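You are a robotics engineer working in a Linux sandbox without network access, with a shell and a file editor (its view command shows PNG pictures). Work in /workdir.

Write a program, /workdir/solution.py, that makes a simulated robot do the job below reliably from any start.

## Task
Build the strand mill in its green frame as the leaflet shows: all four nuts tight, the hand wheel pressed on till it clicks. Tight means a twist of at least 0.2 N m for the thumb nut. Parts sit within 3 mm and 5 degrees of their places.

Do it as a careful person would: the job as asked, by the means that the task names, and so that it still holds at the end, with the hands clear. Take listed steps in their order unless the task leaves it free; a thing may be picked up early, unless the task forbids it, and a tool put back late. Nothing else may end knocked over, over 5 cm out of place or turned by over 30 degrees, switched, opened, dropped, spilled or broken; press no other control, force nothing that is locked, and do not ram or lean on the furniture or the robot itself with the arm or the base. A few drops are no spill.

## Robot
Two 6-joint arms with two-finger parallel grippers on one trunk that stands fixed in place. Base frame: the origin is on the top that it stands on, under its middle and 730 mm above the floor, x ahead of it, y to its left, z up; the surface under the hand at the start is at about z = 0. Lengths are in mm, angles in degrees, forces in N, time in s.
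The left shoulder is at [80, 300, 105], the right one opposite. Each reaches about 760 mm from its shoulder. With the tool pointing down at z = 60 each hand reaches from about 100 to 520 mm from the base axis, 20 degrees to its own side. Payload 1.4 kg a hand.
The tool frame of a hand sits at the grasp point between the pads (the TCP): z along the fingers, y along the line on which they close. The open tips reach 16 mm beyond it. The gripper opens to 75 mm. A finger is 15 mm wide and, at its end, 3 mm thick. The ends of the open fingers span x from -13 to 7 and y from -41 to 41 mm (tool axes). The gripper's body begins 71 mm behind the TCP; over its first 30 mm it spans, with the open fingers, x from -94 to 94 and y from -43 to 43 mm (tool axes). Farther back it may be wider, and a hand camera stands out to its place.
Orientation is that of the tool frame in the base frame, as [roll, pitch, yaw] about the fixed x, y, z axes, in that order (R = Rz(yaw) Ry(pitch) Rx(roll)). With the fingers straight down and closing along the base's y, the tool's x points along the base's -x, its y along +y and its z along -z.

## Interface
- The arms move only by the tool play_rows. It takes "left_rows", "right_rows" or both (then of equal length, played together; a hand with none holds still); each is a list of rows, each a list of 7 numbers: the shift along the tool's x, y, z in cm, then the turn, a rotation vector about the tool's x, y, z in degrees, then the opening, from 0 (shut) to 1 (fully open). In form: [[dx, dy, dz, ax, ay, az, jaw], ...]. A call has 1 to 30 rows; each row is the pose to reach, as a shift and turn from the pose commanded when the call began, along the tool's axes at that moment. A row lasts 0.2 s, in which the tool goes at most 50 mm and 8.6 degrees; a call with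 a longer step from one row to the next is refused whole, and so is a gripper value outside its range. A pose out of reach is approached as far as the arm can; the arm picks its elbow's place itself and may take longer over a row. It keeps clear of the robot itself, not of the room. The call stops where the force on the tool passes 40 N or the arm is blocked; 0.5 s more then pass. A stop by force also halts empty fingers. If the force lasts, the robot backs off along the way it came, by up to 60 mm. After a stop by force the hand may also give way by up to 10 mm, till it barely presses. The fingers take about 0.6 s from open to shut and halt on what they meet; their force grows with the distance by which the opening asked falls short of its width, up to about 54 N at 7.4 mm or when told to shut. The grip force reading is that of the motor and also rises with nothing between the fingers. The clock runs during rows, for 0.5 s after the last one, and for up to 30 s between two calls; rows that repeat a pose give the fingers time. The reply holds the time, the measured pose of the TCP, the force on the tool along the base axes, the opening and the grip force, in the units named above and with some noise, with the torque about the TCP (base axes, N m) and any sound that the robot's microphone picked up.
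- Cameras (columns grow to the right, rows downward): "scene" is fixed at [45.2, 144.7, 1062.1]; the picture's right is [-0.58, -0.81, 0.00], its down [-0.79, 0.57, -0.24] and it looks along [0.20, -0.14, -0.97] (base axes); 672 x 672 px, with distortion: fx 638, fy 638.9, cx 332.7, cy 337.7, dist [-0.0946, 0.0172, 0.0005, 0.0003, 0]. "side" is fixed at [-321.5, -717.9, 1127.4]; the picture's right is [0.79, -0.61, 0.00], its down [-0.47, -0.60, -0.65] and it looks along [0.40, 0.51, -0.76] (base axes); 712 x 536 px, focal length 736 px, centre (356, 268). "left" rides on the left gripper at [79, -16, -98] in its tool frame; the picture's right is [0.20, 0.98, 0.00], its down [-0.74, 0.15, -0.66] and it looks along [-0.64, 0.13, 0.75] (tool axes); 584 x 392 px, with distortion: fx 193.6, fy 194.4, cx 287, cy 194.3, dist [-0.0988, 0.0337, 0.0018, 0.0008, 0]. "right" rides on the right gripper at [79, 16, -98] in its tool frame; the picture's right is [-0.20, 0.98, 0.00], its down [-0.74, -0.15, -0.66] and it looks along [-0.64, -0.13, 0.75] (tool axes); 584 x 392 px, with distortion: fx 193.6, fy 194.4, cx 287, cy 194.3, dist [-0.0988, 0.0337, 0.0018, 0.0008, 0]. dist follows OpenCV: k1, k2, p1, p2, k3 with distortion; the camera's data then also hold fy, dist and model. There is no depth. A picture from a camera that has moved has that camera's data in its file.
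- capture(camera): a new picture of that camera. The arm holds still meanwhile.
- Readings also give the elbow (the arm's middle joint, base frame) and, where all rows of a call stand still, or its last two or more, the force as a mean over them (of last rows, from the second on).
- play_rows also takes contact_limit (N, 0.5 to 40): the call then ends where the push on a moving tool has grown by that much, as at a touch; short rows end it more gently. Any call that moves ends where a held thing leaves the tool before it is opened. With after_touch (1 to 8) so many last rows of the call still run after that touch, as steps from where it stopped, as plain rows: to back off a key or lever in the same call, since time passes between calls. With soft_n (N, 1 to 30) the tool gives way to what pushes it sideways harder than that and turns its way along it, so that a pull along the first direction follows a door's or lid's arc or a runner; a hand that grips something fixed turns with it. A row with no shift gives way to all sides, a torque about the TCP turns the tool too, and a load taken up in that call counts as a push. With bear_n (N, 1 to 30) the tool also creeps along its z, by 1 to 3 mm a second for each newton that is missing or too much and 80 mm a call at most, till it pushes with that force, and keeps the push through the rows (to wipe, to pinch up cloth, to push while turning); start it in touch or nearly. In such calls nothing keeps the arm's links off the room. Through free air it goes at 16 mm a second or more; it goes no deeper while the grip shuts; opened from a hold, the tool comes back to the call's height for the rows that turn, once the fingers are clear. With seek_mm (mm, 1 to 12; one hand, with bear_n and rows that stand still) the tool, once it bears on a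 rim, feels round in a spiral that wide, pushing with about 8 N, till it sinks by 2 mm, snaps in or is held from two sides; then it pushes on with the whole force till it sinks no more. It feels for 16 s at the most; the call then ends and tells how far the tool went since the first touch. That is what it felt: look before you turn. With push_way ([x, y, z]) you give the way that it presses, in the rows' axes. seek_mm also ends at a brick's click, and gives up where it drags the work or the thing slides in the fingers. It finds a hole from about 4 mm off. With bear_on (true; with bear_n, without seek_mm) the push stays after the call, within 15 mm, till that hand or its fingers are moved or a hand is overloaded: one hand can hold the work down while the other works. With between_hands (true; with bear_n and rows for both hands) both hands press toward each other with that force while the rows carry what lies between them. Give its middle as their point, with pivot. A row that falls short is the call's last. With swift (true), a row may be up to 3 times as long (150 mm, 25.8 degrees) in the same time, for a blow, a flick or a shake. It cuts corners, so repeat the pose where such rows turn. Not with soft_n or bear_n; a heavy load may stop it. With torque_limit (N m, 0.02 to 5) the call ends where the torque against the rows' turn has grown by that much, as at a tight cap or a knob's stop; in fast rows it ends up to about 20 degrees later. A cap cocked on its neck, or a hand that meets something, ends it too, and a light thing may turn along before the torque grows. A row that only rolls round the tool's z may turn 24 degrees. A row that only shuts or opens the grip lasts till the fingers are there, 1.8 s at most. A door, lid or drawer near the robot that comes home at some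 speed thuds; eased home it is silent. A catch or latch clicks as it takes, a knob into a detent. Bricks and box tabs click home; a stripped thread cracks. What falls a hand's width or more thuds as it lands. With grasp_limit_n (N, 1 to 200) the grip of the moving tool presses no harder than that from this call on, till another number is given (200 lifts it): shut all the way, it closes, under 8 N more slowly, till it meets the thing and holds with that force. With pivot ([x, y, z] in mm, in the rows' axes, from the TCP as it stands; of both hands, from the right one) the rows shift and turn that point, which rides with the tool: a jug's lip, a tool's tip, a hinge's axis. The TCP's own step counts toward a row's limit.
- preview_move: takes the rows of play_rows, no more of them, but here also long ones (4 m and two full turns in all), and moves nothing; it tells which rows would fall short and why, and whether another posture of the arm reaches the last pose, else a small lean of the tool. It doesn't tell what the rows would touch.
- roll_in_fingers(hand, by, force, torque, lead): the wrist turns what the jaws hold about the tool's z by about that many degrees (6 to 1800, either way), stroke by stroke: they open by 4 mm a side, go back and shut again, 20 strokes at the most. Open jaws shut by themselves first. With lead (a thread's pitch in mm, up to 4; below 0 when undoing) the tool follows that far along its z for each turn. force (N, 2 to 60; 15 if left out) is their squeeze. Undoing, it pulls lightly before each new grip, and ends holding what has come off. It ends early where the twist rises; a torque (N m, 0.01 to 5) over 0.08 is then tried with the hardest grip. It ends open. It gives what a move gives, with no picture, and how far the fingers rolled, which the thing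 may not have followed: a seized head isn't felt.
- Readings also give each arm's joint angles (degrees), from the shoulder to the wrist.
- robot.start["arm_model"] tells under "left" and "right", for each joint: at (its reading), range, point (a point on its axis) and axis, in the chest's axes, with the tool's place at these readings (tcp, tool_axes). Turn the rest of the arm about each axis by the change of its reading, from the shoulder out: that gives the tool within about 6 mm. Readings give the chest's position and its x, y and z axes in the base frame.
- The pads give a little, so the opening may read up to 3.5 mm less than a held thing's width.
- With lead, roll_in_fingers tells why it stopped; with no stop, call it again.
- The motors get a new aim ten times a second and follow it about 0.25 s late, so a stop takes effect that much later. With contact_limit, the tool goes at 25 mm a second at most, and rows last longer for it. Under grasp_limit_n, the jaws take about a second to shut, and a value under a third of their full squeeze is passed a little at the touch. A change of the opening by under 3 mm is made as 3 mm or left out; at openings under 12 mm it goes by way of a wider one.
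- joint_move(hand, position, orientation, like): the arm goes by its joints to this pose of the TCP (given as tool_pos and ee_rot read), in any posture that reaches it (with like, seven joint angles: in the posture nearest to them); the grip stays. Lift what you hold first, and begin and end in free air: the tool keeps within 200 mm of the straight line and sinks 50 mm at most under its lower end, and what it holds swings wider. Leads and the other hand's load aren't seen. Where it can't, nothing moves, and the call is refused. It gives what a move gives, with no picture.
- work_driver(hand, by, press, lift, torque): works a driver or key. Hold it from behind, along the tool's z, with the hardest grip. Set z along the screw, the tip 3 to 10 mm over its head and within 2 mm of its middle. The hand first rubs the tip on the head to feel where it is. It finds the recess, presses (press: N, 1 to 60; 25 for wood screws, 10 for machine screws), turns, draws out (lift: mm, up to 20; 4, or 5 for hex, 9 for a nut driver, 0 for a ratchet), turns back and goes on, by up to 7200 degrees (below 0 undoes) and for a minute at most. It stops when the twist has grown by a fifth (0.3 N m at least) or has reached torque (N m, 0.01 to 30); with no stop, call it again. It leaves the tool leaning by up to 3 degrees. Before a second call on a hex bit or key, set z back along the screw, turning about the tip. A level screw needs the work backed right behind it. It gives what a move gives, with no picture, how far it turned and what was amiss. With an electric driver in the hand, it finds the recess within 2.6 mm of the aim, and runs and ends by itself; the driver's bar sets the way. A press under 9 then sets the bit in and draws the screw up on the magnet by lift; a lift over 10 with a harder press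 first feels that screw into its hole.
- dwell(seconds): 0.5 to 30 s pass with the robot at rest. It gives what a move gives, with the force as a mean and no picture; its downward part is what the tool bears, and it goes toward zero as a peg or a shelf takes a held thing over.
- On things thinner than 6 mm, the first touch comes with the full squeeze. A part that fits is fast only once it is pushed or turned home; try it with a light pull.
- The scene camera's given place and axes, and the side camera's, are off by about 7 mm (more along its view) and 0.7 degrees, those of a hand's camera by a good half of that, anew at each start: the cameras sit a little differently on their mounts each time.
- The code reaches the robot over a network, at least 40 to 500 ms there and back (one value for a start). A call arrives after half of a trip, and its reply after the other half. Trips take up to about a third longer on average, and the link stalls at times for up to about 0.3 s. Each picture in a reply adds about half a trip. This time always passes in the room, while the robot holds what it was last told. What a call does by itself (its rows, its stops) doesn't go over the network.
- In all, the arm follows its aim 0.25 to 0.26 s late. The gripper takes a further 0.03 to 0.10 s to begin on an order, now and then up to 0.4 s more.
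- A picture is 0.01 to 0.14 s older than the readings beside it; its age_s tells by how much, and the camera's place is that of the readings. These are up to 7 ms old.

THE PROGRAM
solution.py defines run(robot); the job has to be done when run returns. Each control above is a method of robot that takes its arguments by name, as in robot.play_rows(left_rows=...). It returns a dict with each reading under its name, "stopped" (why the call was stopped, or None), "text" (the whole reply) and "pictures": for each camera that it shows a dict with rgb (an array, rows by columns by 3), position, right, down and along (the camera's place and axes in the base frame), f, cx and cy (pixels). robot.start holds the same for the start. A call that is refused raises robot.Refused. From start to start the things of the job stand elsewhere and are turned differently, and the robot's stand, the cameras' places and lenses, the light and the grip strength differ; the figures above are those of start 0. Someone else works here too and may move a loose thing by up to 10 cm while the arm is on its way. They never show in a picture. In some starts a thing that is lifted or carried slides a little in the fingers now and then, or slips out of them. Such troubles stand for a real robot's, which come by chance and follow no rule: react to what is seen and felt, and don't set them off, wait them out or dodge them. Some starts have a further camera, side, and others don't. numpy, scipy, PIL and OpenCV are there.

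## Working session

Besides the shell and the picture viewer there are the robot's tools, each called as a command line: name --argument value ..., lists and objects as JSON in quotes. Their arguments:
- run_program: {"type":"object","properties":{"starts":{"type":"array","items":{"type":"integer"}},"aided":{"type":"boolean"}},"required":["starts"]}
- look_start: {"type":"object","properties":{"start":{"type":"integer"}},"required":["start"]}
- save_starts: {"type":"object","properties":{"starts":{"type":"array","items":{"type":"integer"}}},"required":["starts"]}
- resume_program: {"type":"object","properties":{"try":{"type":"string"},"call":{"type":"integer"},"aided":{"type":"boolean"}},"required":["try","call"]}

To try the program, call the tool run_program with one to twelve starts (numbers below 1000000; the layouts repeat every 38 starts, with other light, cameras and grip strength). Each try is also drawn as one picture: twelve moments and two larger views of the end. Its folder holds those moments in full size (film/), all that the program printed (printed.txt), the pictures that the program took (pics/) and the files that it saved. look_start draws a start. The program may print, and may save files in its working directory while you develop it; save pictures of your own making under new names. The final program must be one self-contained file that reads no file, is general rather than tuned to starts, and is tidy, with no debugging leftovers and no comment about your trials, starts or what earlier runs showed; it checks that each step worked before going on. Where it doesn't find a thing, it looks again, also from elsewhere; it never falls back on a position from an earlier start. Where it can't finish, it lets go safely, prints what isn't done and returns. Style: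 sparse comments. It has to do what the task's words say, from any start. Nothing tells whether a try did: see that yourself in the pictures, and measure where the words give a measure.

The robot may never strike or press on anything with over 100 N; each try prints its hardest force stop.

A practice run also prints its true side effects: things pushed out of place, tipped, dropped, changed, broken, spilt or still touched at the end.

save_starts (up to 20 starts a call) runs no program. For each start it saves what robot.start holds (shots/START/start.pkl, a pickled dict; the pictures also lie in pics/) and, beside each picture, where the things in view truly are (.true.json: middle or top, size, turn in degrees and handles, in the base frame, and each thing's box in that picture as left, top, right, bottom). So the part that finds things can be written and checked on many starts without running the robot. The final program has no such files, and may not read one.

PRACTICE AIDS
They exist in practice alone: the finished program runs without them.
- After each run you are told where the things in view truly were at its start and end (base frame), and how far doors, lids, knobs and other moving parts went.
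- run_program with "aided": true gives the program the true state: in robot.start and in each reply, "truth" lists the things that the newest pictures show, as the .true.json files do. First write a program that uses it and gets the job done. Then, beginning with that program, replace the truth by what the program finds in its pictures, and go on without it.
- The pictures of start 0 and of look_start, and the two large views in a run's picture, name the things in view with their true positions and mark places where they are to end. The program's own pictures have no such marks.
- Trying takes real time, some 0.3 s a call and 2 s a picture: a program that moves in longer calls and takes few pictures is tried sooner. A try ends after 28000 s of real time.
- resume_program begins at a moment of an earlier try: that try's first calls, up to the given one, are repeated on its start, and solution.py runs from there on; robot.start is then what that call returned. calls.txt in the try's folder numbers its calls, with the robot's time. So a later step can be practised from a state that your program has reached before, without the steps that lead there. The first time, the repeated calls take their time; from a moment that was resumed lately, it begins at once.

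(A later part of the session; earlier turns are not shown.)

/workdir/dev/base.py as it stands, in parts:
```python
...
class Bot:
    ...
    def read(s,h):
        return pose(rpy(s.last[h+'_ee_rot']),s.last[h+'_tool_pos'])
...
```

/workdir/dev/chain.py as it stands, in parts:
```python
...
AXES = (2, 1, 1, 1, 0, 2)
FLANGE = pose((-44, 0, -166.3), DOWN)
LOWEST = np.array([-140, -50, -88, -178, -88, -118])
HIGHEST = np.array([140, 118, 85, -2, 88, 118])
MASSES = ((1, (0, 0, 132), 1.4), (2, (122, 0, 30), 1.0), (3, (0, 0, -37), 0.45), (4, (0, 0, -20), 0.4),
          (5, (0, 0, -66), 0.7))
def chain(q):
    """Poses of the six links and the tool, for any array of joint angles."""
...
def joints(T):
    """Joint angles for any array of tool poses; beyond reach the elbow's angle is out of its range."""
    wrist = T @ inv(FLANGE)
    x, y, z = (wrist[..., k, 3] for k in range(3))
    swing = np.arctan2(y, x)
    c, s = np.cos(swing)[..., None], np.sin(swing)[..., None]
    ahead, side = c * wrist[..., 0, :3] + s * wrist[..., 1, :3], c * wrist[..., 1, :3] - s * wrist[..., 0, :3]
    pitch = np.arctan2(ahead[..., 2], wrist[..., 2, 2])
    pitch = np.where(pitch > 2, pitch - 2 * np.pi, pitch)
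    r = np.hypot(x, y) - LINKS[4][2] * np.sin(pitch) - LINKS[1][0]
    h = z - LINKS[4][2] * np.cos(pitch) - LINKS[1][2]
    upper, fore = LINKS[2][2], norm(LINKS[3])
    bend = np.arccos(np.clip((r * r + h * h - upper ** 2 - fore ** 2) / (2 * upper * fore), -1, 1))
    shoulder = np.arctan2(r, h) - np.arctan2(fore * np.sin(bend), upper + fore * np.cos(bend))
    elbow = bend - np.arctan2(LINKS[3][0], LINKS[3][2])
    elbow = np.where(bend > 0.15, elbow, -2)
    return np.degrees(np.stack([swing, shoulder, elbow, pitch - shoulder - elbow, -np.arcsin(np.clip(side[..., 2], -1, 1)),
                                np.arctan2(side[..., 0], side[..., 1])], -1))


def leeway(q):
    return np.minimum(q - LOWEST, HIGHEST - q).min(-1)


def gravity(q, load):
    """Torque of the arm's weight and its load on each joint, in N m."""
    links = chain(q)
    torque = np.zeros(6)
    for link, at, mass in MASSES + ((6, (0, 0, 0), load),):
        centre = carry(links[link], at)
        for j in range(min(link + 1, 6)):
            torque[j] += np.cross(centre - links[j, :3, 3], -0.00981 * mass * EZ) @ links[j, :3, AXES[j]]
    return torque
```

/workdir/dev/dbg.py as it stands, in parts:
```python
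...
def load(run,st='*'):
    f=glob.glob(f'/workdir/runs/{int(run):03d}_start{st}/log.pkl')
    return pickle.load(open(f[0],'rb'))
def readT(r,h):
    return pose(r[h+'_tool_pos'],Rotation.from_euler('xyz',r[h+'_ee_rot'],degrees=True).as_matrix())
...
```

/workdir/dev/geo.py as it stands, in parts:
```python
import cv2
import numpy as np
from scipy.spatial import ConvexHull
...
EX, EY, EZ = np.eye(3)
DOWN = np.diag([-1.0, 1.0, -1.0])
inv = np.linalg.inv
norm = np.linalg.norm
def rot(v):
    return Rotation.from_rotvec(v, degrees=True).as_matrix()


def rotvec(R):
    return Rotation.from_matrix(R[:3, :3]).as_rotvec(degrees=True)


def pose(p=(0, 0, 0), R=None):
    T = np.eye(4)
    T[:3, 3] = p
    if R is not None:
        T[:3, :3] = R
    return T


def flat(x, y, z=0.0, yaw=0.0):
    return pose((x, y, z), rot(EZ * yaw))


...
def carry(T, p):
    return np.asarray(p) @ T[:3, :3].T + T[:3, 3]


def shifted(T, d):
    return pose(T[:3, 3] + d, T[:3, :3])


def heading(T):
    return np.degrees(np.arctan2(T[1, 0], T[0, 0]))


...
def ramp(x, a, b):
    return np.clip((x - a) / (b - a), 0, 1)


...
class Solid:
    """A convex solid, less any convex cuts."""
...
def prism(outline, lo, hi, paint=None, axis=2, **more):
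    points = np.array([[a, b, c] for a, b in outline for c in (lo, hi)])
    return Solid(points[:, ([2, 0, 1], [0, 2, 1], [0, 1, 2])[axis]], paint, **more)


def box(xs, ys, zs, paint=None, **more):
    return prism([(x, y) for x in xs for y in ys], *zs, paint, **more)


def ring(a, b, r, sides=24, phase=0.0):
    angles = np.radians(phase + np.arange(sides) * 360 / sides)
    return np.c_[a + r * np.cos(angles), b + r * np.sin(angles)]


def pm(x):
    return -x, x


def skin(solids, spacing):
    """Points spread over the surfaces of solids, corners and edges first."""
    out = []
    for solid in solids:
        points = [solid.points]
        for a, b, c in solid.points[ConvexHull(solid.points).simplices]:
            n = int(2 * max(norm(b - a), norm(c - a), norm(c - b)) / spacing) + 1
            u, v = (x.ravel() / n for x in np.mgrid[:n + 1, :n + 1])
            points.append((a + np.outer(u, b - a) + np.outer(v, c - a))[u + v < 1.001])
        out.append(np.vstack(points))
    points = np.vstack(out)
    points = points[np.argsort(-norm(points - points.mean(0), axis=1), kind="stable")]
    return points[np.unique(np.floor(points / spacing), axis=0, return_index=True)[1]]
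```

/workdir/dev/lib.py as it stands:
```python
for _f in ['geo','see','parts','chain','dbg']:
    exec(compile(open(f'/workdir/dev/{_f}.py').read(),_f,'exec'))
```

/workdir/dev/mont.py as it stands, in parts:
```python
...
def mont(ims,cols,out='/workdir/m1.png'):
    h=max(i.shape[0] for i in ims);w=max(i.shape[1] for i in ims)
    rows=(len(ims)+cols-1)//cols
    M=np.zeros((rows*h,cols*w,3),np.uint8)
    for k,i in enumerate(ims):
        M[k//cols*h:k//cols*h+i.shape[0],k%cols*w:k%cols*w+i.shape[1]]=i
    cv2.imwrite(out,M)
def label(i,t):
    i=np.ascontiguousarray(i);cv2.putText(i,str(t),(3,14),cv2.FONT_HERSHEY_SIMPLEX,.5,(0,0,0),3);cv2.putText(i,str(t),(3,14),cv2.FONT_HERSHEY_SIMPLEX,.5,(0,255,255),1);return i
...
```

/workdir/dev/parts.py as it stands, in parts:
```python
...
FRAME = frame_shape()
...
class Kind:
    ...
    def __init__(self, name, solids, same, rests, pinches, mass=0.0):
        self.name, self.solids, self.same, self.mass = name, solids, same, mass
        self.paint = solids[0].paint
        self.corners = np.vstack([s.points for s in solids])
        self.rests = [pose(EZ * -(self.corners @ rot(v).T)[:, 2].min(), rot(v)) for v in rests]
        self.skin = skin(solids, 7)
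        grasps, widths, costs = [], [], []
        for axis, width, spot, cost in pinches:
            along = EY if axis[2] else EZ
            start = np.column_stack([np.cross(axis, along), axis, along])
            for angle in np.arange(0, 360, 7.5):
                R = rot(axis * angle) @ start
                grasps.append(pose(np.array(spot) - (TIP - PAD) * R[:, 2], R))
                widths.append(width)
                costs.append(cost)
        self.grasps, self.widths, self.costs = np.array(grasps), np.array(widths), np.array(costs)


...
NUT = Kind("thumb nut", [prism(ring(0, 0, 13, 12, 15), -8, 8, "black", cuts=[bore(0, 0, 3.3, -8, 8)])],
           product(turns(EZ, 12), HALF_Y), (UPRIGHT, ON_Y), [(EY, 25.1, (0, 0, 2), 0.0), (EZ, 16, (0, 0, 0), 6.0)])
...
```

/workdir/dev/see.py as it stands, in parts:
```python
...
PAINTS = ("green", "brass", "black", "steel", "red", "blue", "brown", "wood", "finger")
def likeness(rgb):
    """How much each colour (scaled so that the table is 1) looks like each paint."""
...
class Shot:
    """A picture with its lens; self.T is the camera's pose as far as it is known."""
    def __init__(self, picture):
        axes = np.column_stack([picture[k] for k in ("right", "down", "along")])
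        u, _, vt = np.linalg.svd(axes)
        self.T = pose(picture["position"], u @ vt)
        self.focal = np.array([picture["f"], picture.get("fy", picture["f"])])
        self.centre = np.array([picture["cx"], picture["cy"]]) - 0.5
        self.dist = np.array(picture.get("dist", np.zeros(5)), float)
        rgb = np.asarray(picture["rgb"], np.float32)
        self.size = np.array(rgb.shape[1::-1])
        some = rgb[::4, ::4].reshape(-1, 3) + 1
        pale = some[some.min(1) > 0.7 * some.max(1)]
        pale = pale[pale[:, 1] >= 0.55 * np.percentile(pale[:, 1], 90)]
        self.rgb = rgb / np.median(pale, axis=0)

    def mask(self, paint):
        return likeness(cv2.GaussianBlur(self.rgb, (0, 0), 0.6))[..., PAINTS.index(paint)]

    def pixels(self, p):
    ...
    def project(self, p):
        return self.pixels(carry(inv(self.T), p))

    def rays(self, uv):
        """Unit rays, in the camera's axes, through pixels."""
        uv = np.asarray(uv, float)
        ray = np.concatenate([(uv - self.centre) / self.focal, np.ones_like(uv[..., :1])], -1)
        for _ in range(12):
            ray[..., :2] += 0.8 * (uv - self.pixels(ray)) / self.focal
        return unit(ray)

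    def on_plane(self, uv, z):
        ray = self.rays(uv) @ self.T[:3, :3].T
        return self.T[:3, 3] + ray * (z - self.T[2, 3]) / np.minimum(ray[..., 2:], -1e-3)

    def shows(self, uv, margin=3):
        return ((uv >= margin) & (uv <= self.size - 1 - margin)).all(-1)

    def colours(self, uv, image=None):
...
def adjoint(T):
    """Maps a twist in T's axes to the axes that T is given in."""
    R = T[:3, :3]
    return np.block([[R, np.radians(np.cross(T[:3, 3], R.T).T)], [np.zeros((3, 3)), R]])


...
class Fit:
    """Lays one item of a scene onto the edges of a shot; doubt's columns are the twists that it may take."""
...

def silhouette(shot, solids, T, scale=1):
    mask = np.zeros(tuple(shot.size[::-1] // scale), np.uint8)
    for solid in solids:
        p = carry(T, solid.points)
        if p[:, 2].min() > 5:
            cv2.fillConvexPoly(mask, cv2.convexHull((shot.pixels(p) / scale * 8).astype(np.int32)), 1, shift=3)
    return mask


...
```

```bash
cd /workdir/dev; python3 - <<'E'
s=open('chain.py').read()
s=s.replace("LOWEST = np.array([-140, -50, -88, -178, -88, -118])","LOWEST = np.array([-140, -55, -62, -178, -88, -118])")
s=s.replace("    elbow = np.where(bend > 0.15, elbow, -2)\n","")
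s=s[:s.index('def gravity')]+'''def gravity(q, load):
    """Torque of the arm's weight and its load on each joint, in N m."""
    links = chain(q)
    torque = np.zeros(np.shape(q))
    for link, at, mass in MASSES + ((6, (0, 0, 0), load),):
        centre = links[..., link, :3, :] @ (*at, 1)
        for j in range(min(link + 1, 6)):
            moment = np.cross(centre - links[..., j, :3, 3], -0.00981 * mass * EZ)
            torque[..., j] += (moment * links[..., j, :3, AXES[j]]).sum(-1)
    return torque


def finger_shape(side):
    levels = [[(6.3, 0, 16.6), (-6.4, 0, 16.6), (5.3, 3.4, 16.6), (-5.4, 3.4, 16.6)]]
    for z, front, back, ridge, thick in ((-3, 8.2, -27, 0.8, 9.5), (-25, 4.2, -46.5, 3.9, 15.7),
                                         (-52, 4.7, -75, 2.6, 28.4), (-66, 4.7, -90, 2.6, 32)):
        y = 0.063 * (15 - z)
        levels.append([(front, y, z), (back, y, z), (ridge, thick, z), (back + 3, y + 3, z)])
    return [Solid(np.array(a + b) * (1, side, 1), "finger") for a, b in zip(levels, levels[1:])]


FINGERS = {side: finger_shape(side) for side in (-1, 1)}
PALM = [box((-94, 5), pm(45), (-101, -65), "finger")]
WRIST = [prism(ring(-44, 0, 31, 8), -135, -101, "finger"), box((-15, 80), pm(14), (-134, -114), "finger"),
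         box((70, 100), pm(30), (-124, -88), "finger")]
LIMBS = ([prism(ring(5, 0, 50, 8), 0, 140, "finger")],
         [box(pm(34), pm(42), (-30, 298), "finger")],
         [box((-35, 90), pm(45), (-35, 95), "finger"), box((90, 280), pm(36), (25, 95), "finger")],
         [box((-35, 92), pm(36), (-108, 0), "finger")],
         [box(pm(34), pm(34), (-40, 34), "finger")])
FOOT = [box(pm(38), pm(102), (0, 12), "finger"), box(pm(40), pm(42), (0, 70), "finger")]
MAST = [prism(ring(0, 0, 50, 12), 0, 65, "finger"), prism(ring(0, 0, 36, 8), 65, 120, "finger"),
        Solid([(x + dx, y, z) for x, y in ring(0, 0, 28, 8) for dx, z in ((5, 100), (-160, 560))], "finger")]


def hand_scene(T, gap):
    return [(FINGERS[side], T @ pose(EY * side * gap / 2)) for side in (-1, 1)] + [(PALM, T)]
'''
open('chain.py','w').write(s)
E
cat > room.py <<'E'

# ---------------------------------------------------------------- keeping clear

SKINS = {fine: (skin(FINGERS[1], 4 if fine else 12), skin(PALM + WRIST, 10 if fine else 24)) for fine in (False, True)}
LIMB_SKINS = [skin(solids, 34) for solids in LIMBS]


def hand_cloud(gap, fine):
    """Points on the hand, each with the room that it wants over that of the fingertips."""
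    finger, body = SKINS[fine]
    finger = finger + EY * gap / 2
    points = np.vstack([finger, finger * (1, -1, 1), body])
    return points, 3 * ramp(points[:, 2], -20, -70) + 4 * ramp(points[:, 2], -80, -120)


class Room:
    """The table and a list of (solids, pose, room to leave) as obstacles."""

    def __init__(self, items):
        self.planes, middles, radii = [], [], []
        for solids, T, pad in items:
            for solid in solids:
                normals = solid.normals @ T[:3, :3].T
                self.planes.append(np.c_[normals, -solid.offsets - normals @ T[:3, 3] - pad].astype(np.float32))
                middles.append(carry(T, solid.middle))
                radii.append(solid.radius + pad)
        self.middles, self.radii = np.array(middles), np.array(radii)

    def distance(self, points, horizon=30):
        """How far each point is from everything, up to the horizon."""
        shape, points = points.shape[:-1], points.reshape(-1, 3)
        out = np.minimum(points[:, 2], horizon)
        outside = norm(self.middles - np.clip(self.middles, points.min(0), points.max(0)), axis=1)
        near = np.flatnonzero(outside < self.radii + horizon)
        lifted = np.vstack([points.T, np.ones(len(points))]).astype(np.float32)
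        for k in near:
            out = np.minimum(out, (self.planes[k] @ lifted).max(0))
        return out.reshape(shape)

    def clearance(self, arm, tools, gap, held=None, fine=True):
        """The room that the arm has at each of these tool poses; held: points that it carries, in the tool's axes."""
        tools = np.reshape(tools, (-1, 4, 4))
        links = arm.foot @ chain(joints(inv(arm.foot) @ tools))
        points, wants = hand_cloud(gap, fine)
        if held is not None:
            points, wants = np.vstack([points, held]), np.r_[wants, np.zeros(len(held))]
        cloud = carry(tools, points)
        room = (self.distance(cloud) - wants).min(1)
        limbs = np.concatenate([carry(links[:, k], LIMB_SKINS[k]) for k in (2, 3, 4)], 1)
        room = np.minimum(room, self.distance(limbs, 45).min(1) - 12)
        for k in (0, 1):
            own = LIMBS[k][0]
            local = carry(inv(links[:, k]), cloud[:, ::3])
            room = np.minimum(room, (local @ own.normals.T - own.offsets).max(2).min(1) - 10)
        return room
E
python3 - <<'E'
g=open('/workdir/dev/geo.py').read()
g=g.replace("    return np.asarray(p) @ T[:3, :3].T + T[:3, 3]\n","    return np.asarray(p) @ T[..., :3, :3].swapaxes(-1, -2) + (T[:3, 3] if T.ndim == 2 else T[..., None, :3, 3])\n")
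g=g.replace("    return pose(T[:3, 3] + d, T[:3, :3])\n","    return pose(d) @ T\n")
open('/workdir/dev/geo.py','w').write(g)
E
sed -i "s/'chain','dbg'/'chain','room','dbg'/" lib.py
cat > r1.py <<'E'
from lib import *
class A: pass
def mills(): return [(335,-92,0),(335,8,0),(335,108,0),(285,158,0),(285,58,0),(378,116,-45)]
def arms(M):
    out=[]
    for s in(1,-1):
        a=A();a.foot=inv(M)@flat(60,300*s);a.name='LR'[s<0];out.append(a)
    return out
print([len(x) for x in SKINS[True]],[len(x) for x in SKINS[False]],[len(x) for x in LIMB_SKINS])
a=arms(flat(335,8))[0]
def lean(th,hd=0): return pose(R=rot(EZ*hd)@rot(-EY*th)@DOWN)
fr=[(FRAME,np.eye(4),0)]
R=Room(fr)
t=time.time()
for th in (0,10,20,30,40,50):
    o=[]
    for depth in(4,7):
        G=pose((0,0,13-depth))@lean(th)@pose(EZ*-10)
        zs=np.arange(0,40,2.);c=R.clearance(a,np.array([pose((0,45,57+z))@G for z in zs]),24)
        o.append(zs[np.argmax(c>1)])
    print(th,'drop',o,end='; ')
print(time.time()-t)
for m in mills():
    print(m)
    for a in arms(flat(m[0],m[1],0,m[2])):
        for y in(45,-45):
            o=[]
            for th in (0,10,20,30,40,50):
                T=np.array([pose((0,y,z+13-4))@lean(th)@pose(EZ*-10) for z in(70,150,170)])
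                o.append('%4.0f/%4.0f'%(leeway(joints(inv(a.foot)@T[:2])).min(),leeway(joints(inv(a.foot)@T[2]))))
            print('  ',a.name,'%3d'%y,*o)
E
python3 r1.py
```

```text
[867, 628] [78, 108] [71, 108, 144, 82, 34]
0 drop [np.float64(0.0), np.float64(0.0)]; 10 drop [np.float64(0.0), np.float64(0.0)]; 20 drop [np.float64(0.0), np.float64(0.0)]; 30 drop [np.float64(0.0), np.float64(2.0)]; 40 drop [np.float64(0.0), np.float64(0.0)]; 50 drop [np.float64(0.0), np.float64(0.0)]; 0.14547348022460938
(335, -92, 0)
   L  45  -22/ -24  -18/ -20    1/  -9   13/   7   25/  19   36/  31
   L -45  -19/ -20  -15/ -16  -14/ -14  -14/ -14  -14/ -14   16/   5
   R  45   -9/ -16    3/  -2   14/   9   24/  19   34/  30   45/  41
   R -45   -1/  -7    9/   4   19/  15   29/  25   40/  35   36/  36
(335, 8, 0)
   L  45   -8/ -15    4/  -2   15/  10   25/  20   35/  30   46/  41
   L -45  -23/ -24  -18/ -20    3/  -5   15/   9   26/  21   37/  32
   R  45  -22/ -24  -18/ -19   -1/ -15   12/   6   24/  18   35/  30
   R -45  -10/ -19    2/  -4   13/   8   23/  19   34/  29   45/  40
(335, 108, 0)
   L  45   -1/  -6   10/   5   20/  15   30/  25   40/  36   33/  34
   L -45   -7/ -13    5/  -1   15/  10   25/  21   36/  31   47/  42
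   R  45  -18/ -20  -14/ -16  -14/ -14  -14/ -14  -14/ -14    1/ -14
   R -45  -22/ -23  -17/ -19   -5/ -15   10/   3   22/  17   34/  29
(285, 158, 0)
   L  45    2/  -2   11/   6   19/  14   27/  23   23/  25   16/  18
   L -45    1/  -4    9/   4   17/  13   25/  20   33/  28   35/  35
   R  45  -17/ -19  -14/ -16  -14/ -14  -14/ -14  -14/ -14  -14/ -14
   R -45  -21/ -23  -18/ -19  -15/ -16   -3/ -14   10/   3   19/  14
(285, 58, 0)
   L  45    1/  -4    9/   4   17/  12   25/  20   32/  28   37/  36
   L -45   -6/ -12    3/  -2   12/   7   19/  15   27/  22   35/  31
   R  45  -21/ -23  -18/ -20  -15/ -17    1/ -10   12/   6   21/  16
   R -45  -10/ -18    0/  -6    9/   4   17/  12   25/  20   33/  28
(378, 116, -45)
   L  45  -13/ -27    4/  -2   19/  14   32/  27   46/  41   45/  46
   L -45   -7/ -14    8/   2   21/  17   35/  30   46/  44   38/  39
   R  45  -17/ -19  -19/ -20  -21/ -22  -23/ -25  -27/ -29  -32/ -34
   R -45  -22/ -24  -23/ -25  -26/ -27  -29/ -30  -33/ -34  -38/ -40
```

```bash
cd /workdir/dev; cat > r1.py <<'E'
from lib import *
class A: pass
a=A();a.foot=inv(flat(335,8))@flat(60,300)
def lean(th,hd=0): return pose(R=rot(EZ*hd)@rot(-EY*th)@DOWN)
STUDS=[prism(ring(x,y,5.5,8),127,146) for x in pm(26) for y in pm(45)]
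R=Room([(FRAME+STUDS,np.eye(4),0)])
for th in (0,10,20,30,40,50):
    for depth in(4,):
        G=pose((0,0,13-depth))@lean(th)@pose(EZ*-10)
        zs=np.arange(0,40,3.);c=R.clearance(a,np.array([pose((0,45,57+z))@G for z in zs]),24)
        print(th,c)
P,w=hand_cloud(24,True);T=pose((0,45,57+30))@G;d=R.distance(carry(T,P))-w;print(P[d.argsort()[:5]],np.sort(d)[:5])
E
python3 r1.py
```

```text
0 [0.68 0.68 0.68 1.3  4.3  6.   6.   6.   6.   6.   6.   6.   6.   6.  ]
10 [0.15 0.93 2.96 3.62 3.62 5.29 6.   6.   6.   6.   6.   6.   6.   6.  ]
20 [0.89 0.89 0.89 0.89 0.89 2.2  4.07 6.   6.   6.   6.   6.   6.   6.  ]
30 [1.15 1.15 1.15 1.15 2.75 4.17 4.17 4.42 6.   6.   6.   6.   6.   6.  ]
40 [0.21 0.21 0.21 1.75 3.89 3.89 3.89 6.   6.   6.   6.   6.   6.   6.  ]
50 [2.36 2.36 2.36 4.38 6.   6.   6.   6.   6.   6.   6.   6.   6.   6.  ]
[[ -4.45 -12.    16.6 ]
 [ -0.54 -12.    16.6 ]
 [ -4.45  12.    16.6 ]
 [ -0.54  12.    16.6 ]
 [ -4.3   12.09  15.09]] [6.   6.   6.   6.   6.09]
```

```bash
cd /workdir/dev; python3 - <<'E'
g=open('geo.py').read()
g=g[:g.index('\n\ndef skin')]+'''

def wire(solids, spacing):
    """Points along the edges of solids."""
    points = np.vstack([np.linspace(a, b, int(norm(b - a) / spacing) + 2) for s in solids for a, b, _, _ in s.edges])
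    return points[np.unique(np.round(points / spacing * 2), axis=0, return_index=True)[1]]
'''
open('geo.py','w').write(g)
s=open('parts.py').read()
s=s.replace("        self.skin = skin(solids, 7)\n","")
open('parts.py','w').write(s)
E
cat > room.py <<'E'

# ---------------------------------------------------------------- keeping clear

class Hull:
    """Convex solids as planes, corners and points along their edges."""

    def __init__(self, solids, spacing=8):
        self.planes = [np.c_[s.normals, -s.offsets].astype(np.float32) for s in solids]
        self.corners = np.vstack([s.points for s in solids])
        self.lo, self.hi = self.corners.min(0), self.corners.max(0)
        self.wires = {fine: wire(solids, spacing * (1 if fine else 2.5)) for fine in (False, True)}

    def distance(self, points, horizon):
        """For each set of points, how near it comes."""
        flatted = points.reshape(-1, 3)
        near = np.flatnonzero(((flatted > self.lo - horizon) & (flatted < self.hi + horizon)).all(1))
        out = np.full(len(flatted), horizon, np.float32)
        if len(near):
            lifted = np.vstack([flatted[near].T, np.ones(len(near))]).astype(np.float32)
            out[near] = np.minimum(np.min([(planes @ lifted).max(0) for planes in self.planes], 0), horizon)
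        return out.reshape(points.shape[:-1]).min(-1)


HULLS = {}


def hull(solids):
    if id(solids) not in HULLS:
        HULLS[id(solids)] = solids, Hull(solids, 4 if solids in FINGERS.values() else 20 if solids in LIMBS else 8)
    return HULLS[id(solids)][1]


class Room:
    """The table and a list of (solids, pose, room to leave) as obstacles."""
    HORIZON = 24

    def __init__(self, items):
        self.items = [(hull(solids), inv(T), pad) for solids, T, pad in items]
        corners = [carry(T, hull(solids).corners) for solids, T, _ in items]
        self.corners = corners
        self.lo = np.array([c.min(0) - pad for c, (_, _, pad) in zip(corners, items)])
        self.hi = np.array([c.max(0) + pad for c, (_, _, pad) in zip(corners, items)])

    def distance(self, solids, poses, fine=True, want=0):
        """How much room, over what it wants, a body has in each pose."""
        body, horizon = hull(solids), self.HORIZON + want
        cloud = carry(poses, body.wires[fine])
        out = np.minimum(cloud[..., 2].min(1), horizon)
        lo, hi = cloud.min(1)[:, None] - horizon, cloud.max(1)[:, None] + horizon
        near = ((self.lo < hi) & (self.hi > lo)).all(2)
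        for k in np.flatnonzero(near.any(0)):
            (other, into, pad), rows = self.items[k], near[:, k]
            out[rows] = np.min([out[rows], other.distance(carry(into, cloud[rows]), horizon + pad) - pad,
                                body.distance(carry(inv(poses[rows]), self.corners[k]), horizon + pad) - pad], 0)
        return out - want

    def clearance(self, arm, tools, gap, held=None, fine=True, enough=-np.inf):
        """The room that the arm has at each tool pose; held is (solids, pose in the tool)."""
        tools = np.reshape(tools, (-1, 4, 4))
        links = arm.foot @ chain(joints(inv(arm.foot) @ tools))
        bodies = [(PALM, tools, 3), (WRIST, tools, 6)]
        bodies += [(FINGERS[side], tools @ pose(EY * side * gap / 2), 0) for side in (-1, 1)]
        bodies += [(LIMBS[k], links[:, k], 10) for k in (3, 2)] + ([(held[0], tools @ held[1], 0)] if held else [])
        room = np.full(len(tools), float(self.HORIZON))
        for solids, poses, want in bodies:
            room = np.minimum(room, self.distance(solids, poses, fine, want))
            if np.any(room < enough):
                return room
        hand = carry(tools, np.vstack([hull(solids).wires[False] for solids in (PALM, WRIST, *FINGERS.values())]))
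        for k in (0, 1):
            room = np.minimum(room, hull(LIMBS[k]).distance(carry(inv(links[:, k]), hand), self.HORIZON + 10) - 10)
        return room
E
cat > r1.py <<'E'
from lib import *
class A: pass
a=A();a.foot=inv(flat(335,8))@flat(60,300)
def lean(th,hd=0): return pose(R=rot(EZ*hd)@rot(-EY*th)@DOWN)
R=Room([(FRAME,np.eye(4),0)]+[(NUT.solids,flat(-100,y,8),0) for y in range(-300,300,60)])
for th in (0,10,20,30,40,50):
    for depth in(4,):
        G=pose((0,0,13-depth))@lean(th)@pose(EZ*-10)
        t=time.time();zs=np.arange(0,40,3.);c=R.clearance(a,np.array([pose((0,45,57+z))@G for z in zs]),24)
        print(th,c,'%.3f'%(time.time()-t))
t=time.time();R.clearance(a,pose((0,45,57))@G,24);print(time.time()-t)
E
python3 r1.py
```

```text
0 [-7.7 -4.7 -1.7  1.3  4.3  6.   6.   6.   6.   6.   6.   6.   6.   6. ] 0.013
10 [-2.48  0.48  1.95  2.05  2.29  4.23  6.    6.    6.    6.    6.    6.    6.    6.  ] 0.004
20 [-11.41  -8.97  -6.85  -4.32  -1.58   1.07   4.07   6.     6.     6.     6.     6.     6.     6.  ] 0.004
30 [-11.47  -8.87  -6.28  -3.68  -1.08   1.52   4.12   6.     6.     6.     6.     6.     6.     6.  ] 0.004
40 [-7.63 -5.33 -3.03 -0.74  1.56  3.86  6.    6.    6.    6.    6.    6.    6.    6.  ] 0.004
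50 [-1.37  0.56  2.49  4.42  6.    6.    6.    6.    6.    6.    6.    6.    6.    6.  ] 0.004
0.0012531280517578125
```

```bash
cd /workdir/dev; cat > v1.py <<'E'
from lib import *
from scipy.optimize import least_squares
ims=[]
for n,uv in((3,[(497,553),(161,643),(186,540),(437,475)]),(5,None)):
    st=pickle.load(open(f'../shots/{n}/start.pkl','rb'));s=Shot(st['pictures']['scene'])
    if uv is None: continue
    def corners(x): return carry(flat(x[0],x[1],0,x[2])@pose(R=rot(EY*x[3])),[(0,210,x[4]),(0,-210,x[4]),(0,-210,0),(0,210,0)])
    o=least_squares(lambda x:(s.project(corners(x))-uv).ravel(),[500,-100,-45,27,297]);print(o.x,o.fun)
    x=o.x;T=flat(x[0],x[1],0,x[2])@pose(R=rot(EY*x[3]))
    z,y=np.mgrid[320:-20:-.5,230:-230:-.5];p=carry(T,np.stack([0*y,y,z],-1))
    im=s.colours(s.project(p));ims.append((im[...,::-1]*190).clip(0,255).astype(np.uint8))
    ims.append(cv2.cvtColor((s.colours(s.project(p),s.mask('green').astype(np.float32))*255).clip(0,255).astype(np.uint8),cv2.COLOR_GRAY2BGR))
mont(ims,2)
E
python3 v1.py
```

```text
[411.34 -12.38 -48.92  29.7  296.43] [ 1.46  0.09  1.19 -0.71  0.28 -0.57 -3.88  1.75]
```

View /workdir/m1.png

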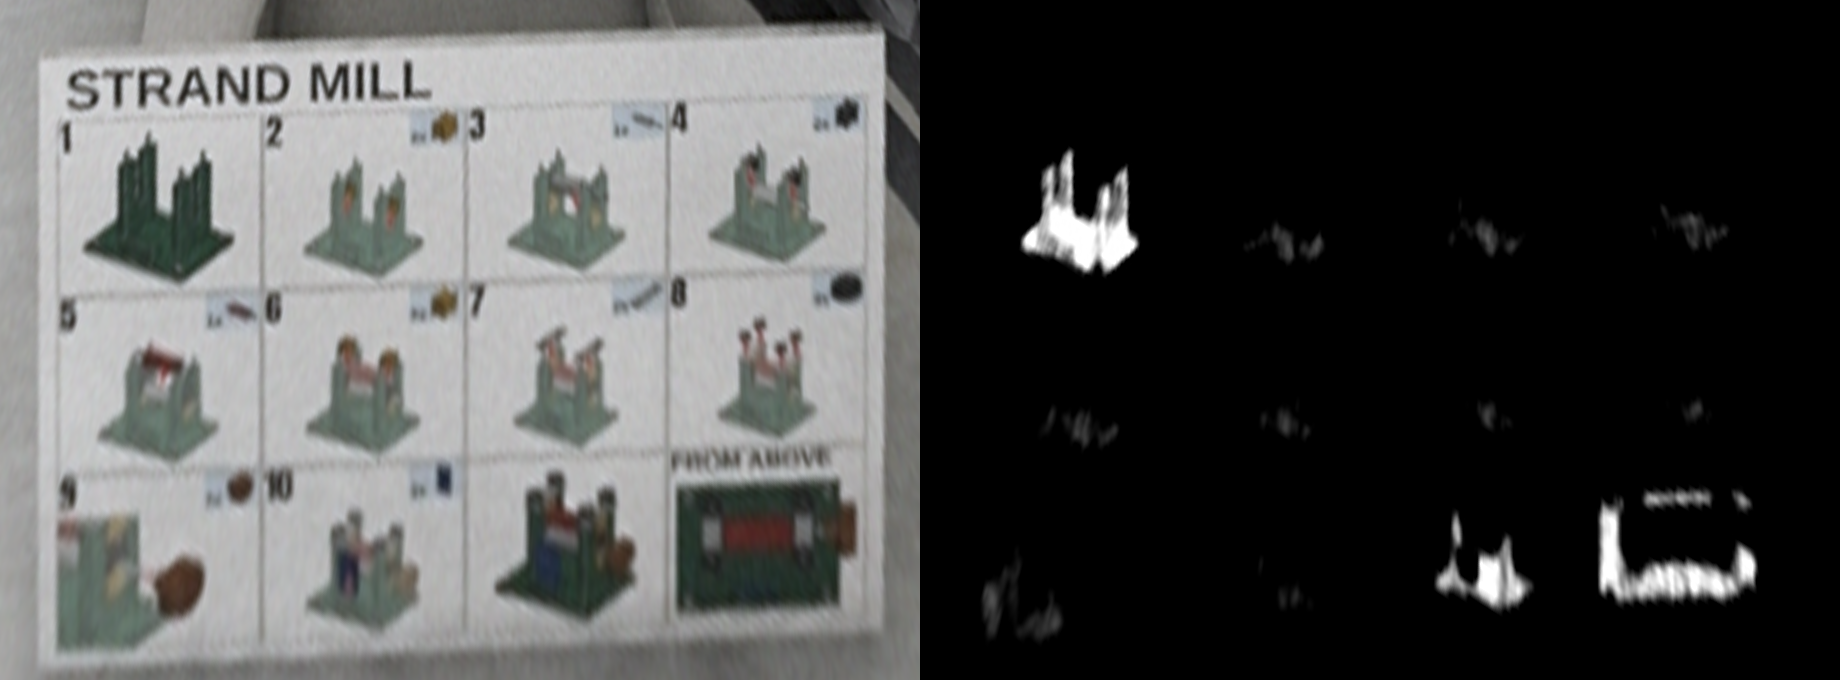

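```bash
cd /workdir/dev; python3 - <<'E'
s=open('see.py').read()
s=s[:s.index('def silhouette')]
s=s.replace("""    def mask(self, paint):
        return likeness(cv2.GaussianBlur(self.rgb, (0, 0), 0.6))[..., PAINTS.index(paint)]
""","""    @cached_property
    def masks(self):
        return dict(zip(PAINTS, likeness(cv2.GaussianBlur(self.rgb, (0, 0), 0.6)).astype(np.float32).transpose(2, 0, 1)))
""")
s=s.replace("        self.rgb = rgb / np.median(pale, axis=0)\n","        self.rgb = rgb / np.median(pale, axis=0)\n        self.hidden = np.zeros(rgb.shape[:2], bool)\n")
s+='''def outline_of(shot, solid, T):
    """A solid's silhouette as a polygon in eighths of a pixel."""
    p = carry(T, solid.points)
    if p[:, 2].max() < 10:
        return None
    if solid.radius > 0.12 * p[:, 2].min():
        p = carry(T, np.linspace(solid.edges[:, 0], solid.edges[:, 1], 5).reshape(-1, 3))
    return cv2.convexHull((shot.pixels(p[p[:, 2] > 5]) * 8).astype(np.int32))


def silhouette(shot, scene, grow=0):
    mask = np.zeros(shot.hidden.shape, np.uint8)
    for solids, T in scene:
        for polygon in (outline_of(shot, solid, T) for solid in solids):
            if polygon is not None:
                cv2.fillConvexPoly(mask, polygon, 1, shift=3)
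    return cv2.dilate(mask, np.ones((2 * grow + 1,) * 2, np.uint8)) > 0


def cover(shot, solids, T, reach):
    """Turns a pose about the lens till the solids cover their paints best; gives the gain, the share met and the pose."""
    drawn = [(s, outline_of(shot, s, T)) for s in sorted(solids, key=lambda s: carry(T, s.middle)[2] - s.middle[2], reverse=True)]
    if any(polygon is None for _, polygon in drawn):
        return 0.0, 0.0, T
    corners = np.vstack([polygon for _, polygon in drawn])[:, 0] // 8
    lo, hi = np.maximum(corners.min(0) - 5, 0), np.minimum(corners.max(0) + 6, shot.size)
    if (hi - lo).min() < 8:
        return 0.0, 0.0, T
    labels = np.zeros((hi - lo)[::-1], np.uint8)
    for solid, polygon in drawn:
        cv2.fillConvexPoly(labels, (polygon - lo * 8).astype(np.int32), PAINTS.index(solid.paint) + 1, shift=3)
    around = cv2.dilate(labels, np.ones((9, 9), np.uint8)) > cv2.dilate(labels, np.ones((3, 3), np.uint8)) * 16
    start, stop = np.maximum(lo - reach, 0), np.minimum(hi + reach, shot.size)
    window = np.s_[start[1]:stop[1], start[0]:stop[0]]
    gain, area = 0.0, 1
    for paint in {s.paint for s in solids} - {"steel"}:
        inside = labels == PAINTS.index(paint) + 1
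        mask, seen = shot.masks[paint][window], ~shot.hidden[window]
        gain += cv2.matchTemplate((2 * mask - 1) * seen, inside.astype(np.float32), cv2.TM_CCORR)
        gain -= cv2.matchTemplate(mask * seen, around.astype(np.float32), cv2.TM_CCORR) / 2
        area += inside.sum()
    _, best, _, at = cv2.minMaxLoc(gain)
    old, new = shot.rays([(lo + hi) / 2, (lo + hi) / 2 + start + at - lo])
    return best, best / area, pose(R=rot(np.degrees(np.cross(old, new)))) @ T
'''
open('see.py','w').write(s)
g=open('geo.py').read()
g=g.replace("import cv2\n","from functools import cached_property\n\nimport cv2\n",1)
open('geo.py','w').write(g)
E
cat > find.py <<'E'

# ---------------------------------------------------------------- finding things that stand on the table

SHEET_LEAN = pose(R=rot(EY * 28))
LEAFLET = [prism([(-6, 0), (195, 0), (195, 30), (150, 272), (136, 272)], -213, 213, "steel", axis=1)]


def placed(solids, T):
    return [Solid(carry(T, s.points), s.paint, s.bevel, placed(s.cuts, T)) for s in solids]


class Holder:
    """A wooden holder with the parts that lie on it at first."""

    def __init__(self, solids, paint, radius, height, parts, span):
        self.solids, self.paint, self.radius, self.height, self.parts, self.span = solids, paint, radius, height, parts, span
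        self.full = solids + [s for kind, T in parts for s in placed(kind.solids, T)]


HOLDERS = (Holder(CRADLE, "red", 12, 25, [(STEEL, pose((-32, 0, 25))), (RED, pose((32, 0, 25)))], 360),
           Holder(STAND, "blue", 5, 55, [(GUIDE, pose((0, 0, 46)))], 180),
           Holder(RACK, "wood", 12, 10, [(BAR, pose((0, y, 18))) for y in pm(29)], 180))


def blobs(shot, paint, z, least, most, allowed):
    """Middles, on the plane z, of patches of a paint that are between so many mm thick; the thickest first."""
    mask = ((shot.masks[paint] > 0.4) & ~shot.hidden).astype(np.uint8)
    mask = cv2.morphologyEx(mask, cv2.MORPH_CLOSE, np.ones((3, 3), np.uint8))
    depth = cv2.GaussianBlur(cv2.distanceTransform(mask, cv2.DIST_L2, 5), (0, 0), 1)
    rows, columns = np.nonzero((depth == cv2.dilate(depth, np.ones((7, 7)))) & (depth > 1.2))
    points = shot.on_plane(np.c_[columns, rows], z)
    thick = depth[rows, columns] * carry(inv(shot.T), points)[:, 2] / shot.focal[0]
    out = []
    for k in np.argsort(-thick):
        if least < thick[k] < most and allowed(points[k]) and all(norm(points[k] - p) > 14 for p in out):
            out.append(points[k])
    return out


def table_doubt(T, mm=12, degrees=10, loose=1.0):
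    """The twists of a thing that stands on the table, seen by a camera whose place is known so loosely."""
    upright = pose(R=T[:3, :3].T)
    return adjoint(upright) @ np.diag([mm, mm, 2 * loose, 0.5 * loose, 0.5 * loose, degrees])


def guesses(shot, solids, rests, point, yaws, reach, middle=(0, 0, 0)):
    """Poses on the table near a point, as (gain, share, pose), by how well they cover their paints."""
    view, out = inv(shot.T), []
    pixels = int(reach * shot.focal[0] / max(carry(view, point)[2], 40)) + 2
    for rest in rests:
        for yaw in yaws:
            T = flat(*point[:2], 0, yaw) @ pose(-np.array(middle)) @ rest
            gain, share, moved = cover(shot, solids, view @ T, pixels)
            anchor = carry(T, middle) if np.any(middle) else T[:3, 3]
            seen = shot.on_plane(shot.pixels(carry(moved @ inv(T), anchor)), anchor[2])
            out.append((gain, share, shifted(T, seen - anchor)))
    return sorted(out, key=lambda g: -g[0])


def settle_on(shot, solids, T, reaches, others=(), loose=1.0):
    """Fits a thing that stands on the table; the fit gets its pose there and a merit."""
    view = inv(shot.T)
    fit = Fit(shot, [(solids, view @ T)] + list(others), 0, table_doubt(T, loose=loose), reaches)
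    found = shot.T @ fit.T
    spot = shot.on_plane(shot.pixels(fit.T[:3, 3]), T[2, 3])
    fit.place = pose(spot, rot(EZ * rotvec(found @ inv(T))[2]) @ T[:3, :3])
    fit.gain, fit.share, _ = cover(shot, solids, fit.T, 0)
    fit.merit = fit.count * (1 - 0.12 / max(fit.score, 0.05))
    return fit


def best_fit(shot, solids, rests, points, yaws, reach, tries=3, others=(), loose=1.0, middle=(0, 0, 0)):
    fits = []
    for rest in rests:
        options = sorted((g for p in points for g in guesses(shot, solids, [rest], p, yaws, reach, middle)), key=lambda g: -g[0])
        for _, share, T in options[:tries]:
            if share > 0.1:
                near = shot.focal[0] / max(carry(inv(shot.T), T[:3, 3])[2], 40)
                reaches = (6, 4, 3, 2) if near > 1 or len(solids) > 2 else (3, 2, 2)
                fits.append(settle_on(shot, solids, T, reaches, others, loose))
                fits[-1].rest = rest
    return max(fits, key=lambda f: f.merit * max(f.share, 0), default=None)


def find_leaflet(shot, allowed):
    """The leaflet shows as three rows of four pictures with clear gutters."""
    light = cv2.GaussianBlur(shot.rgb.mean(2), (0, 0), 1.5)
    paper = cv2.morphologyEx(light, cv2.MORPH_CLOSE, np.ones((41, 41), np.uint8))
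    ink = cv2.GaussianBlur(np.clip(1 - light / (paper + 0.01), 0, 0.4), (0, 0), 3).astype(np.float32)
    marks = np.array([[(0, y + dy, z + dz) for dy, dz in ((0, 0), (-46, 5), (46, 5), (0, 45))]
                      for y in (-151, -50, 50, 151) for z in (36, 124, 212)], float)
    marks = carry(SHEET_LEAN, marks.reshape(-1, 3))

    def merit(places):
        c, s = np.cos(np.radians(places[:, 2:])), np.sin(np.radians(places[:, 2:]))
        p = np.stack([places[:, :1] + c * marks[:, 0] - s * marks[:, 1], places[:, 1:2] + s * marks[:, 0] + c * marks[:, 1],
                      marks[:, 2] + 0 * c], -1)
        uv = shot.project(p)
        column, row = np.clip(uv.round().astype(int), 0, shot.size - 1).transpose(2, 0, 1)
        seen = (shot.shows(uv) & ~shot.hidden[row, column]).reshape(len(p), 12, 4).all(2)
        dark = ink[row, column].reshape(len(p), 12, 4)
        return (np.clip(dark[..., 0] - dark[..., 1:].mean(2) - 0.06, -0.06, 0.15) * seen).sum(1)

    places = np.mgrid[-200:500:14, -450:450:14, -40:41:8].reshape(3, -1).T.astype(float)
    places = places[allowed(places)]
    places = places[np.argsort(-np.concatenate([merit(part) for part in np.array_split(places, 20)]))[:20]]
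    places = (places[:, None] + np.mgrid[-8:9:4, -8:9:4, -4:5:2].reshape(3, -1).T).reshape(-1, 3)
    merits = merit(places)
    x, y, yaw = places[merits.argmax()]
    return flat(x, y, 0, yaw), merits.max()
E
sed -i "s/'room','dbg'/'room','find','dbg'/" lib.py
cat > f1.py <<'E'
from lib import *
def truth(n):
    th={}
    for c in('scene','side','left','right'):
        try:
            for t in json.load(open(f'../shots/{n}/pics/000_{c}.true.json'))['things']: th[(t['name'],tuple(t['centre']))]=t
        except: pass
    return list(th.values())
def robot_items(st):
    out=[(MAST,np.eye(4))]
    for h,s in(('left',1),('right',-1)):
        B=flat(60,300*s);L=B@chain(joints(inv(B)@readT(st,h)))
        out+=[(FOOT,B)]+[(LIMBS[k],L[k]) for k in range(5)]+hand_scene(L[6],75)+[(WRIST,L[6])]
    return out
def prep(n):
    st=pickle.load(open(f'../shots/{n}/start.pkl','rb'));s=Shot(st['pictures']['scene']);s.raw=st['pictures']['scene']['rgb']
    s.hidden|=silhouette(s,[(a,inv(s.T)@T) for a,T in robot_items(st)],4)
    return s
inreach=lambda p:-60<p[0] and min(norm(p[:2]-(60,y)) for y in pm(300))<680 and abs(p[1])<720
if __name__=='__main__':
  ims=[];R={}
  for n in list(range(16))+list(range(17,39))+[54]:
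    s=prep(n);t=time.time()
    pts=blobs(s,'green',30,14,90,lambda p:inreach(p) and abs(p[1])<450)
    f=best_fit(s,FRAME,[np.eye(4)],pts[:5],range(-90,91,10),50,loose=3)
    t1=time.time()-t;M=f.place
    s.T=inv(f.T);s.hidden|=silhouette(s,[(FRAME,f.T)],2)
    L,m=find_leaflet(s,lambda p:p[:,0]>60)
    print(n,len(pts),'M',M[:2,3].round(),'%.0f sc %.2f sh %.2f'%(heading(M),f.score,f.share),'| L',L[:2,3],heading(L).round(),'%.2f'%m,'t %.1f %.1f'%(t1,time.time()-t))
    R[n]=(M,f.T,L)
    im=s.raw[...,::-1].copy();im[s.hidden]//=2
    cv2.polylines(im,[s.project(carry(L@SHEET_LEAN,[(0,210,0),(0,-210,0),(0,-210,300),(0,210,300)])).astype(np.int32)],True,(0,0,255),3)
    ims.append(label(cv2.resize(im,(200,200),interpolation=cv2.INTER_AREA),n))
  mont(ims,8);pickle.dump(R,open('mills.pkl','wb'))
E
python3 f1.py
```

```text
0 2 M [330. -93.] 0 sc 0.76 sh 0.78 | L [160. 128.] -8.0 1.80 t 0.4 0.6
1 2 M [326.  23.] 1 sc 0.73 sh 0.75 | L [156. -36.] 0.0 1.80 t 0.4 0.6
2 3 M [343. -74.] 1 sc 0.84 sh 0.78 | L [164.  32.] -4.0 1.80 t 0.5 0.6
3 4 M [403. 117.] -45 sc 0.71 sh 0.67 | L [ 98. -92.] -2.0 1.73 t 0.5 0.7
4 1 M [333. 141.] 1 sc 0.72 sh 0.74 | L [184.   2.] -10.0 1.42 t 0.3 0.5
5 4 M [340.  64.] -0 sc 0.76 sh 0.62 | L [150. 110.] 0.0 1.35 t 0.6 0.7
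6 3 M [349. 110.] 0 sc 0.71 sh 0.64 | L [  76. -138.] -42.0 0.39 t 0.4 0.6
7 4 M [346.  55.] -0 sc 0.83 sh 0.79 | L [156.  60.] -8.0 1.65 t 0.6 0.7
8 4 M [342.  -4.] -1 sc 0.76 sh 0.77 | L [170. 116.] -4.0 1.64 t 0.5 0.7
9 3 M [324. 102.] 0 sc 0.63 sh 0.56 | L [164.  58.] -8.0 1.47 t 0.4 0.6
10 4 M [345. -85.] 0 sc 0.70 sh 0.65 | L [146. 138.] -2.0 1.80 t 0.5 0.7
11 4 M [345. -97.] 0 sc 0.90 sh 0.83 | L [170. -78.] 8.0 1.48 t 0.6 0.8
12 2 M [346.  11.] 0 sc 0.83 sh 0.75 | L [164.  26.] 0.0 1.77 t 0.3 0.5
13 1 M [344. -54.] 0 sc 0.75 sh 0.79 | L [174. -48.] 2.0 1.65 t 0.3 0.5
14 4 M [333. 108.] 0 sc 0.73 sh 0.61 | L [164.  72.] 0.0 1.35 t 0.6 0.8
15 2 M [289. 177.] 0 sc 0.82 sh 0.65 | L [ 156. -108.] -2.0 1.58 t 0.4 0.5
17 2 M [307.   4.] 1 sc 0.86 sh 0.82 | L [174.  -2.] 4.0 1.73 t 0.4 0.5
18 2 M [349.  -5.] 0 sc 0.81 sh 0.80 | L [146.   6.] 6.0 1.80 t 0.4 0.6
19 1 M [261. 107.] -0 sc 0.66 sh 0.64 | L [164. -22.] 0.0 1.42 t 0.3 0.5
20 1 M [346. -87.] -1 sc 0.77 sh 0.75 | L [170.  68.] 6.0 1.80 t 0.3 0.5
21 1 M [276. 172.] 1 sc 0.72 sh 0.61 | L [164.  46.] -6.0 1.77 t 0.3 0.4
22 3 M [326. 106.] -0 sc 0.80 sh 0.71 | L [158. -16.] 0.0 1.71 t 0.4 0.6
23 2 M [348. 121.] -0 sc 0.75 sh 0.78 | L [168. -48.] 2.0 1.78 t 0.4 0.5
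24 3 M [333.  19.] 0 sc 0.85 sh 0.81 | L [172.  26.] 4.0 1.80 t 0.5 0.7
25 3 M [347. 115.] 0 sc 0.78 sh 0.79 | L [150. -34.] 0.0 1.48 t 0.4 0.6
26 1 M [343.  15.] -0 sc 0.79 sh 0.75 | L [186.  -8.] 2.0 1.80 t 0.3 0.5
27 2 M [394. 138.] -45 sc 0.68 sh 0.55 | L [112. -54.] 0.0 1.80 t 0.3 0.5
28 2 M [331.   5.] 0 sc 0.73 sh 0.75 | L [130.  12.] 6.0 1.44 t 0.4 0.5
29 1 M [346.   1.] -0 sc 0.80 sh 0.78 | L [184. -12.] 2.0 1.80 t 0.3 0.4
30 3 M [289.  56.] 0 sc 0.78 sh 0.70 | L [178. -16.] 2.0 1.79 t 0.4 0.6
31 4 M [335.   2.] -1 sc 0.64 sh 0.57 | L [164.  -8.] 0.0 1.80 t 0.6 0.8
32 1 M [340. -72.] 1 sc 0.78 sh 0.77 | L [178.  -2.] 2.0 1.80 t 0.3 0.4
33 1 M [337. 105.] 0 sc 0.78 sh 0.74 | L [168. -44.] -2.0 1.76 t 0.3 0.4
34 1 M [333.  50.] 0 sc 0.71 sh 0.72 | L [150. -62.] 10.0 1.79 t 0.3 0.5
35 1 M [353. -98.] 0 sc 0.79 sh 0.75 | L [160.  26.] -4.0 1.80 t 0.3 0.4
36 2 M [349.   2.] -0 sc 0.81 sh 0.78 | L [154.  26.] 2.0 1.80 t 0.4 0.5
37 2 M [340.  23.] -0 sc 0.67 sh 0.73 | L [140.  50.] -2.0 1.77 t 0.4 0.6
38 2 M [336. -93.] 1 sc 0.92 sh 0.85 | L [164. 124.] -6.0 1.79 t 0.4 0.6
54 2 M [374. 117.] -45 sc 0.43 sh 0.16 | L [140. -94.] -4.0 1.80 t 0.4 0.5
```

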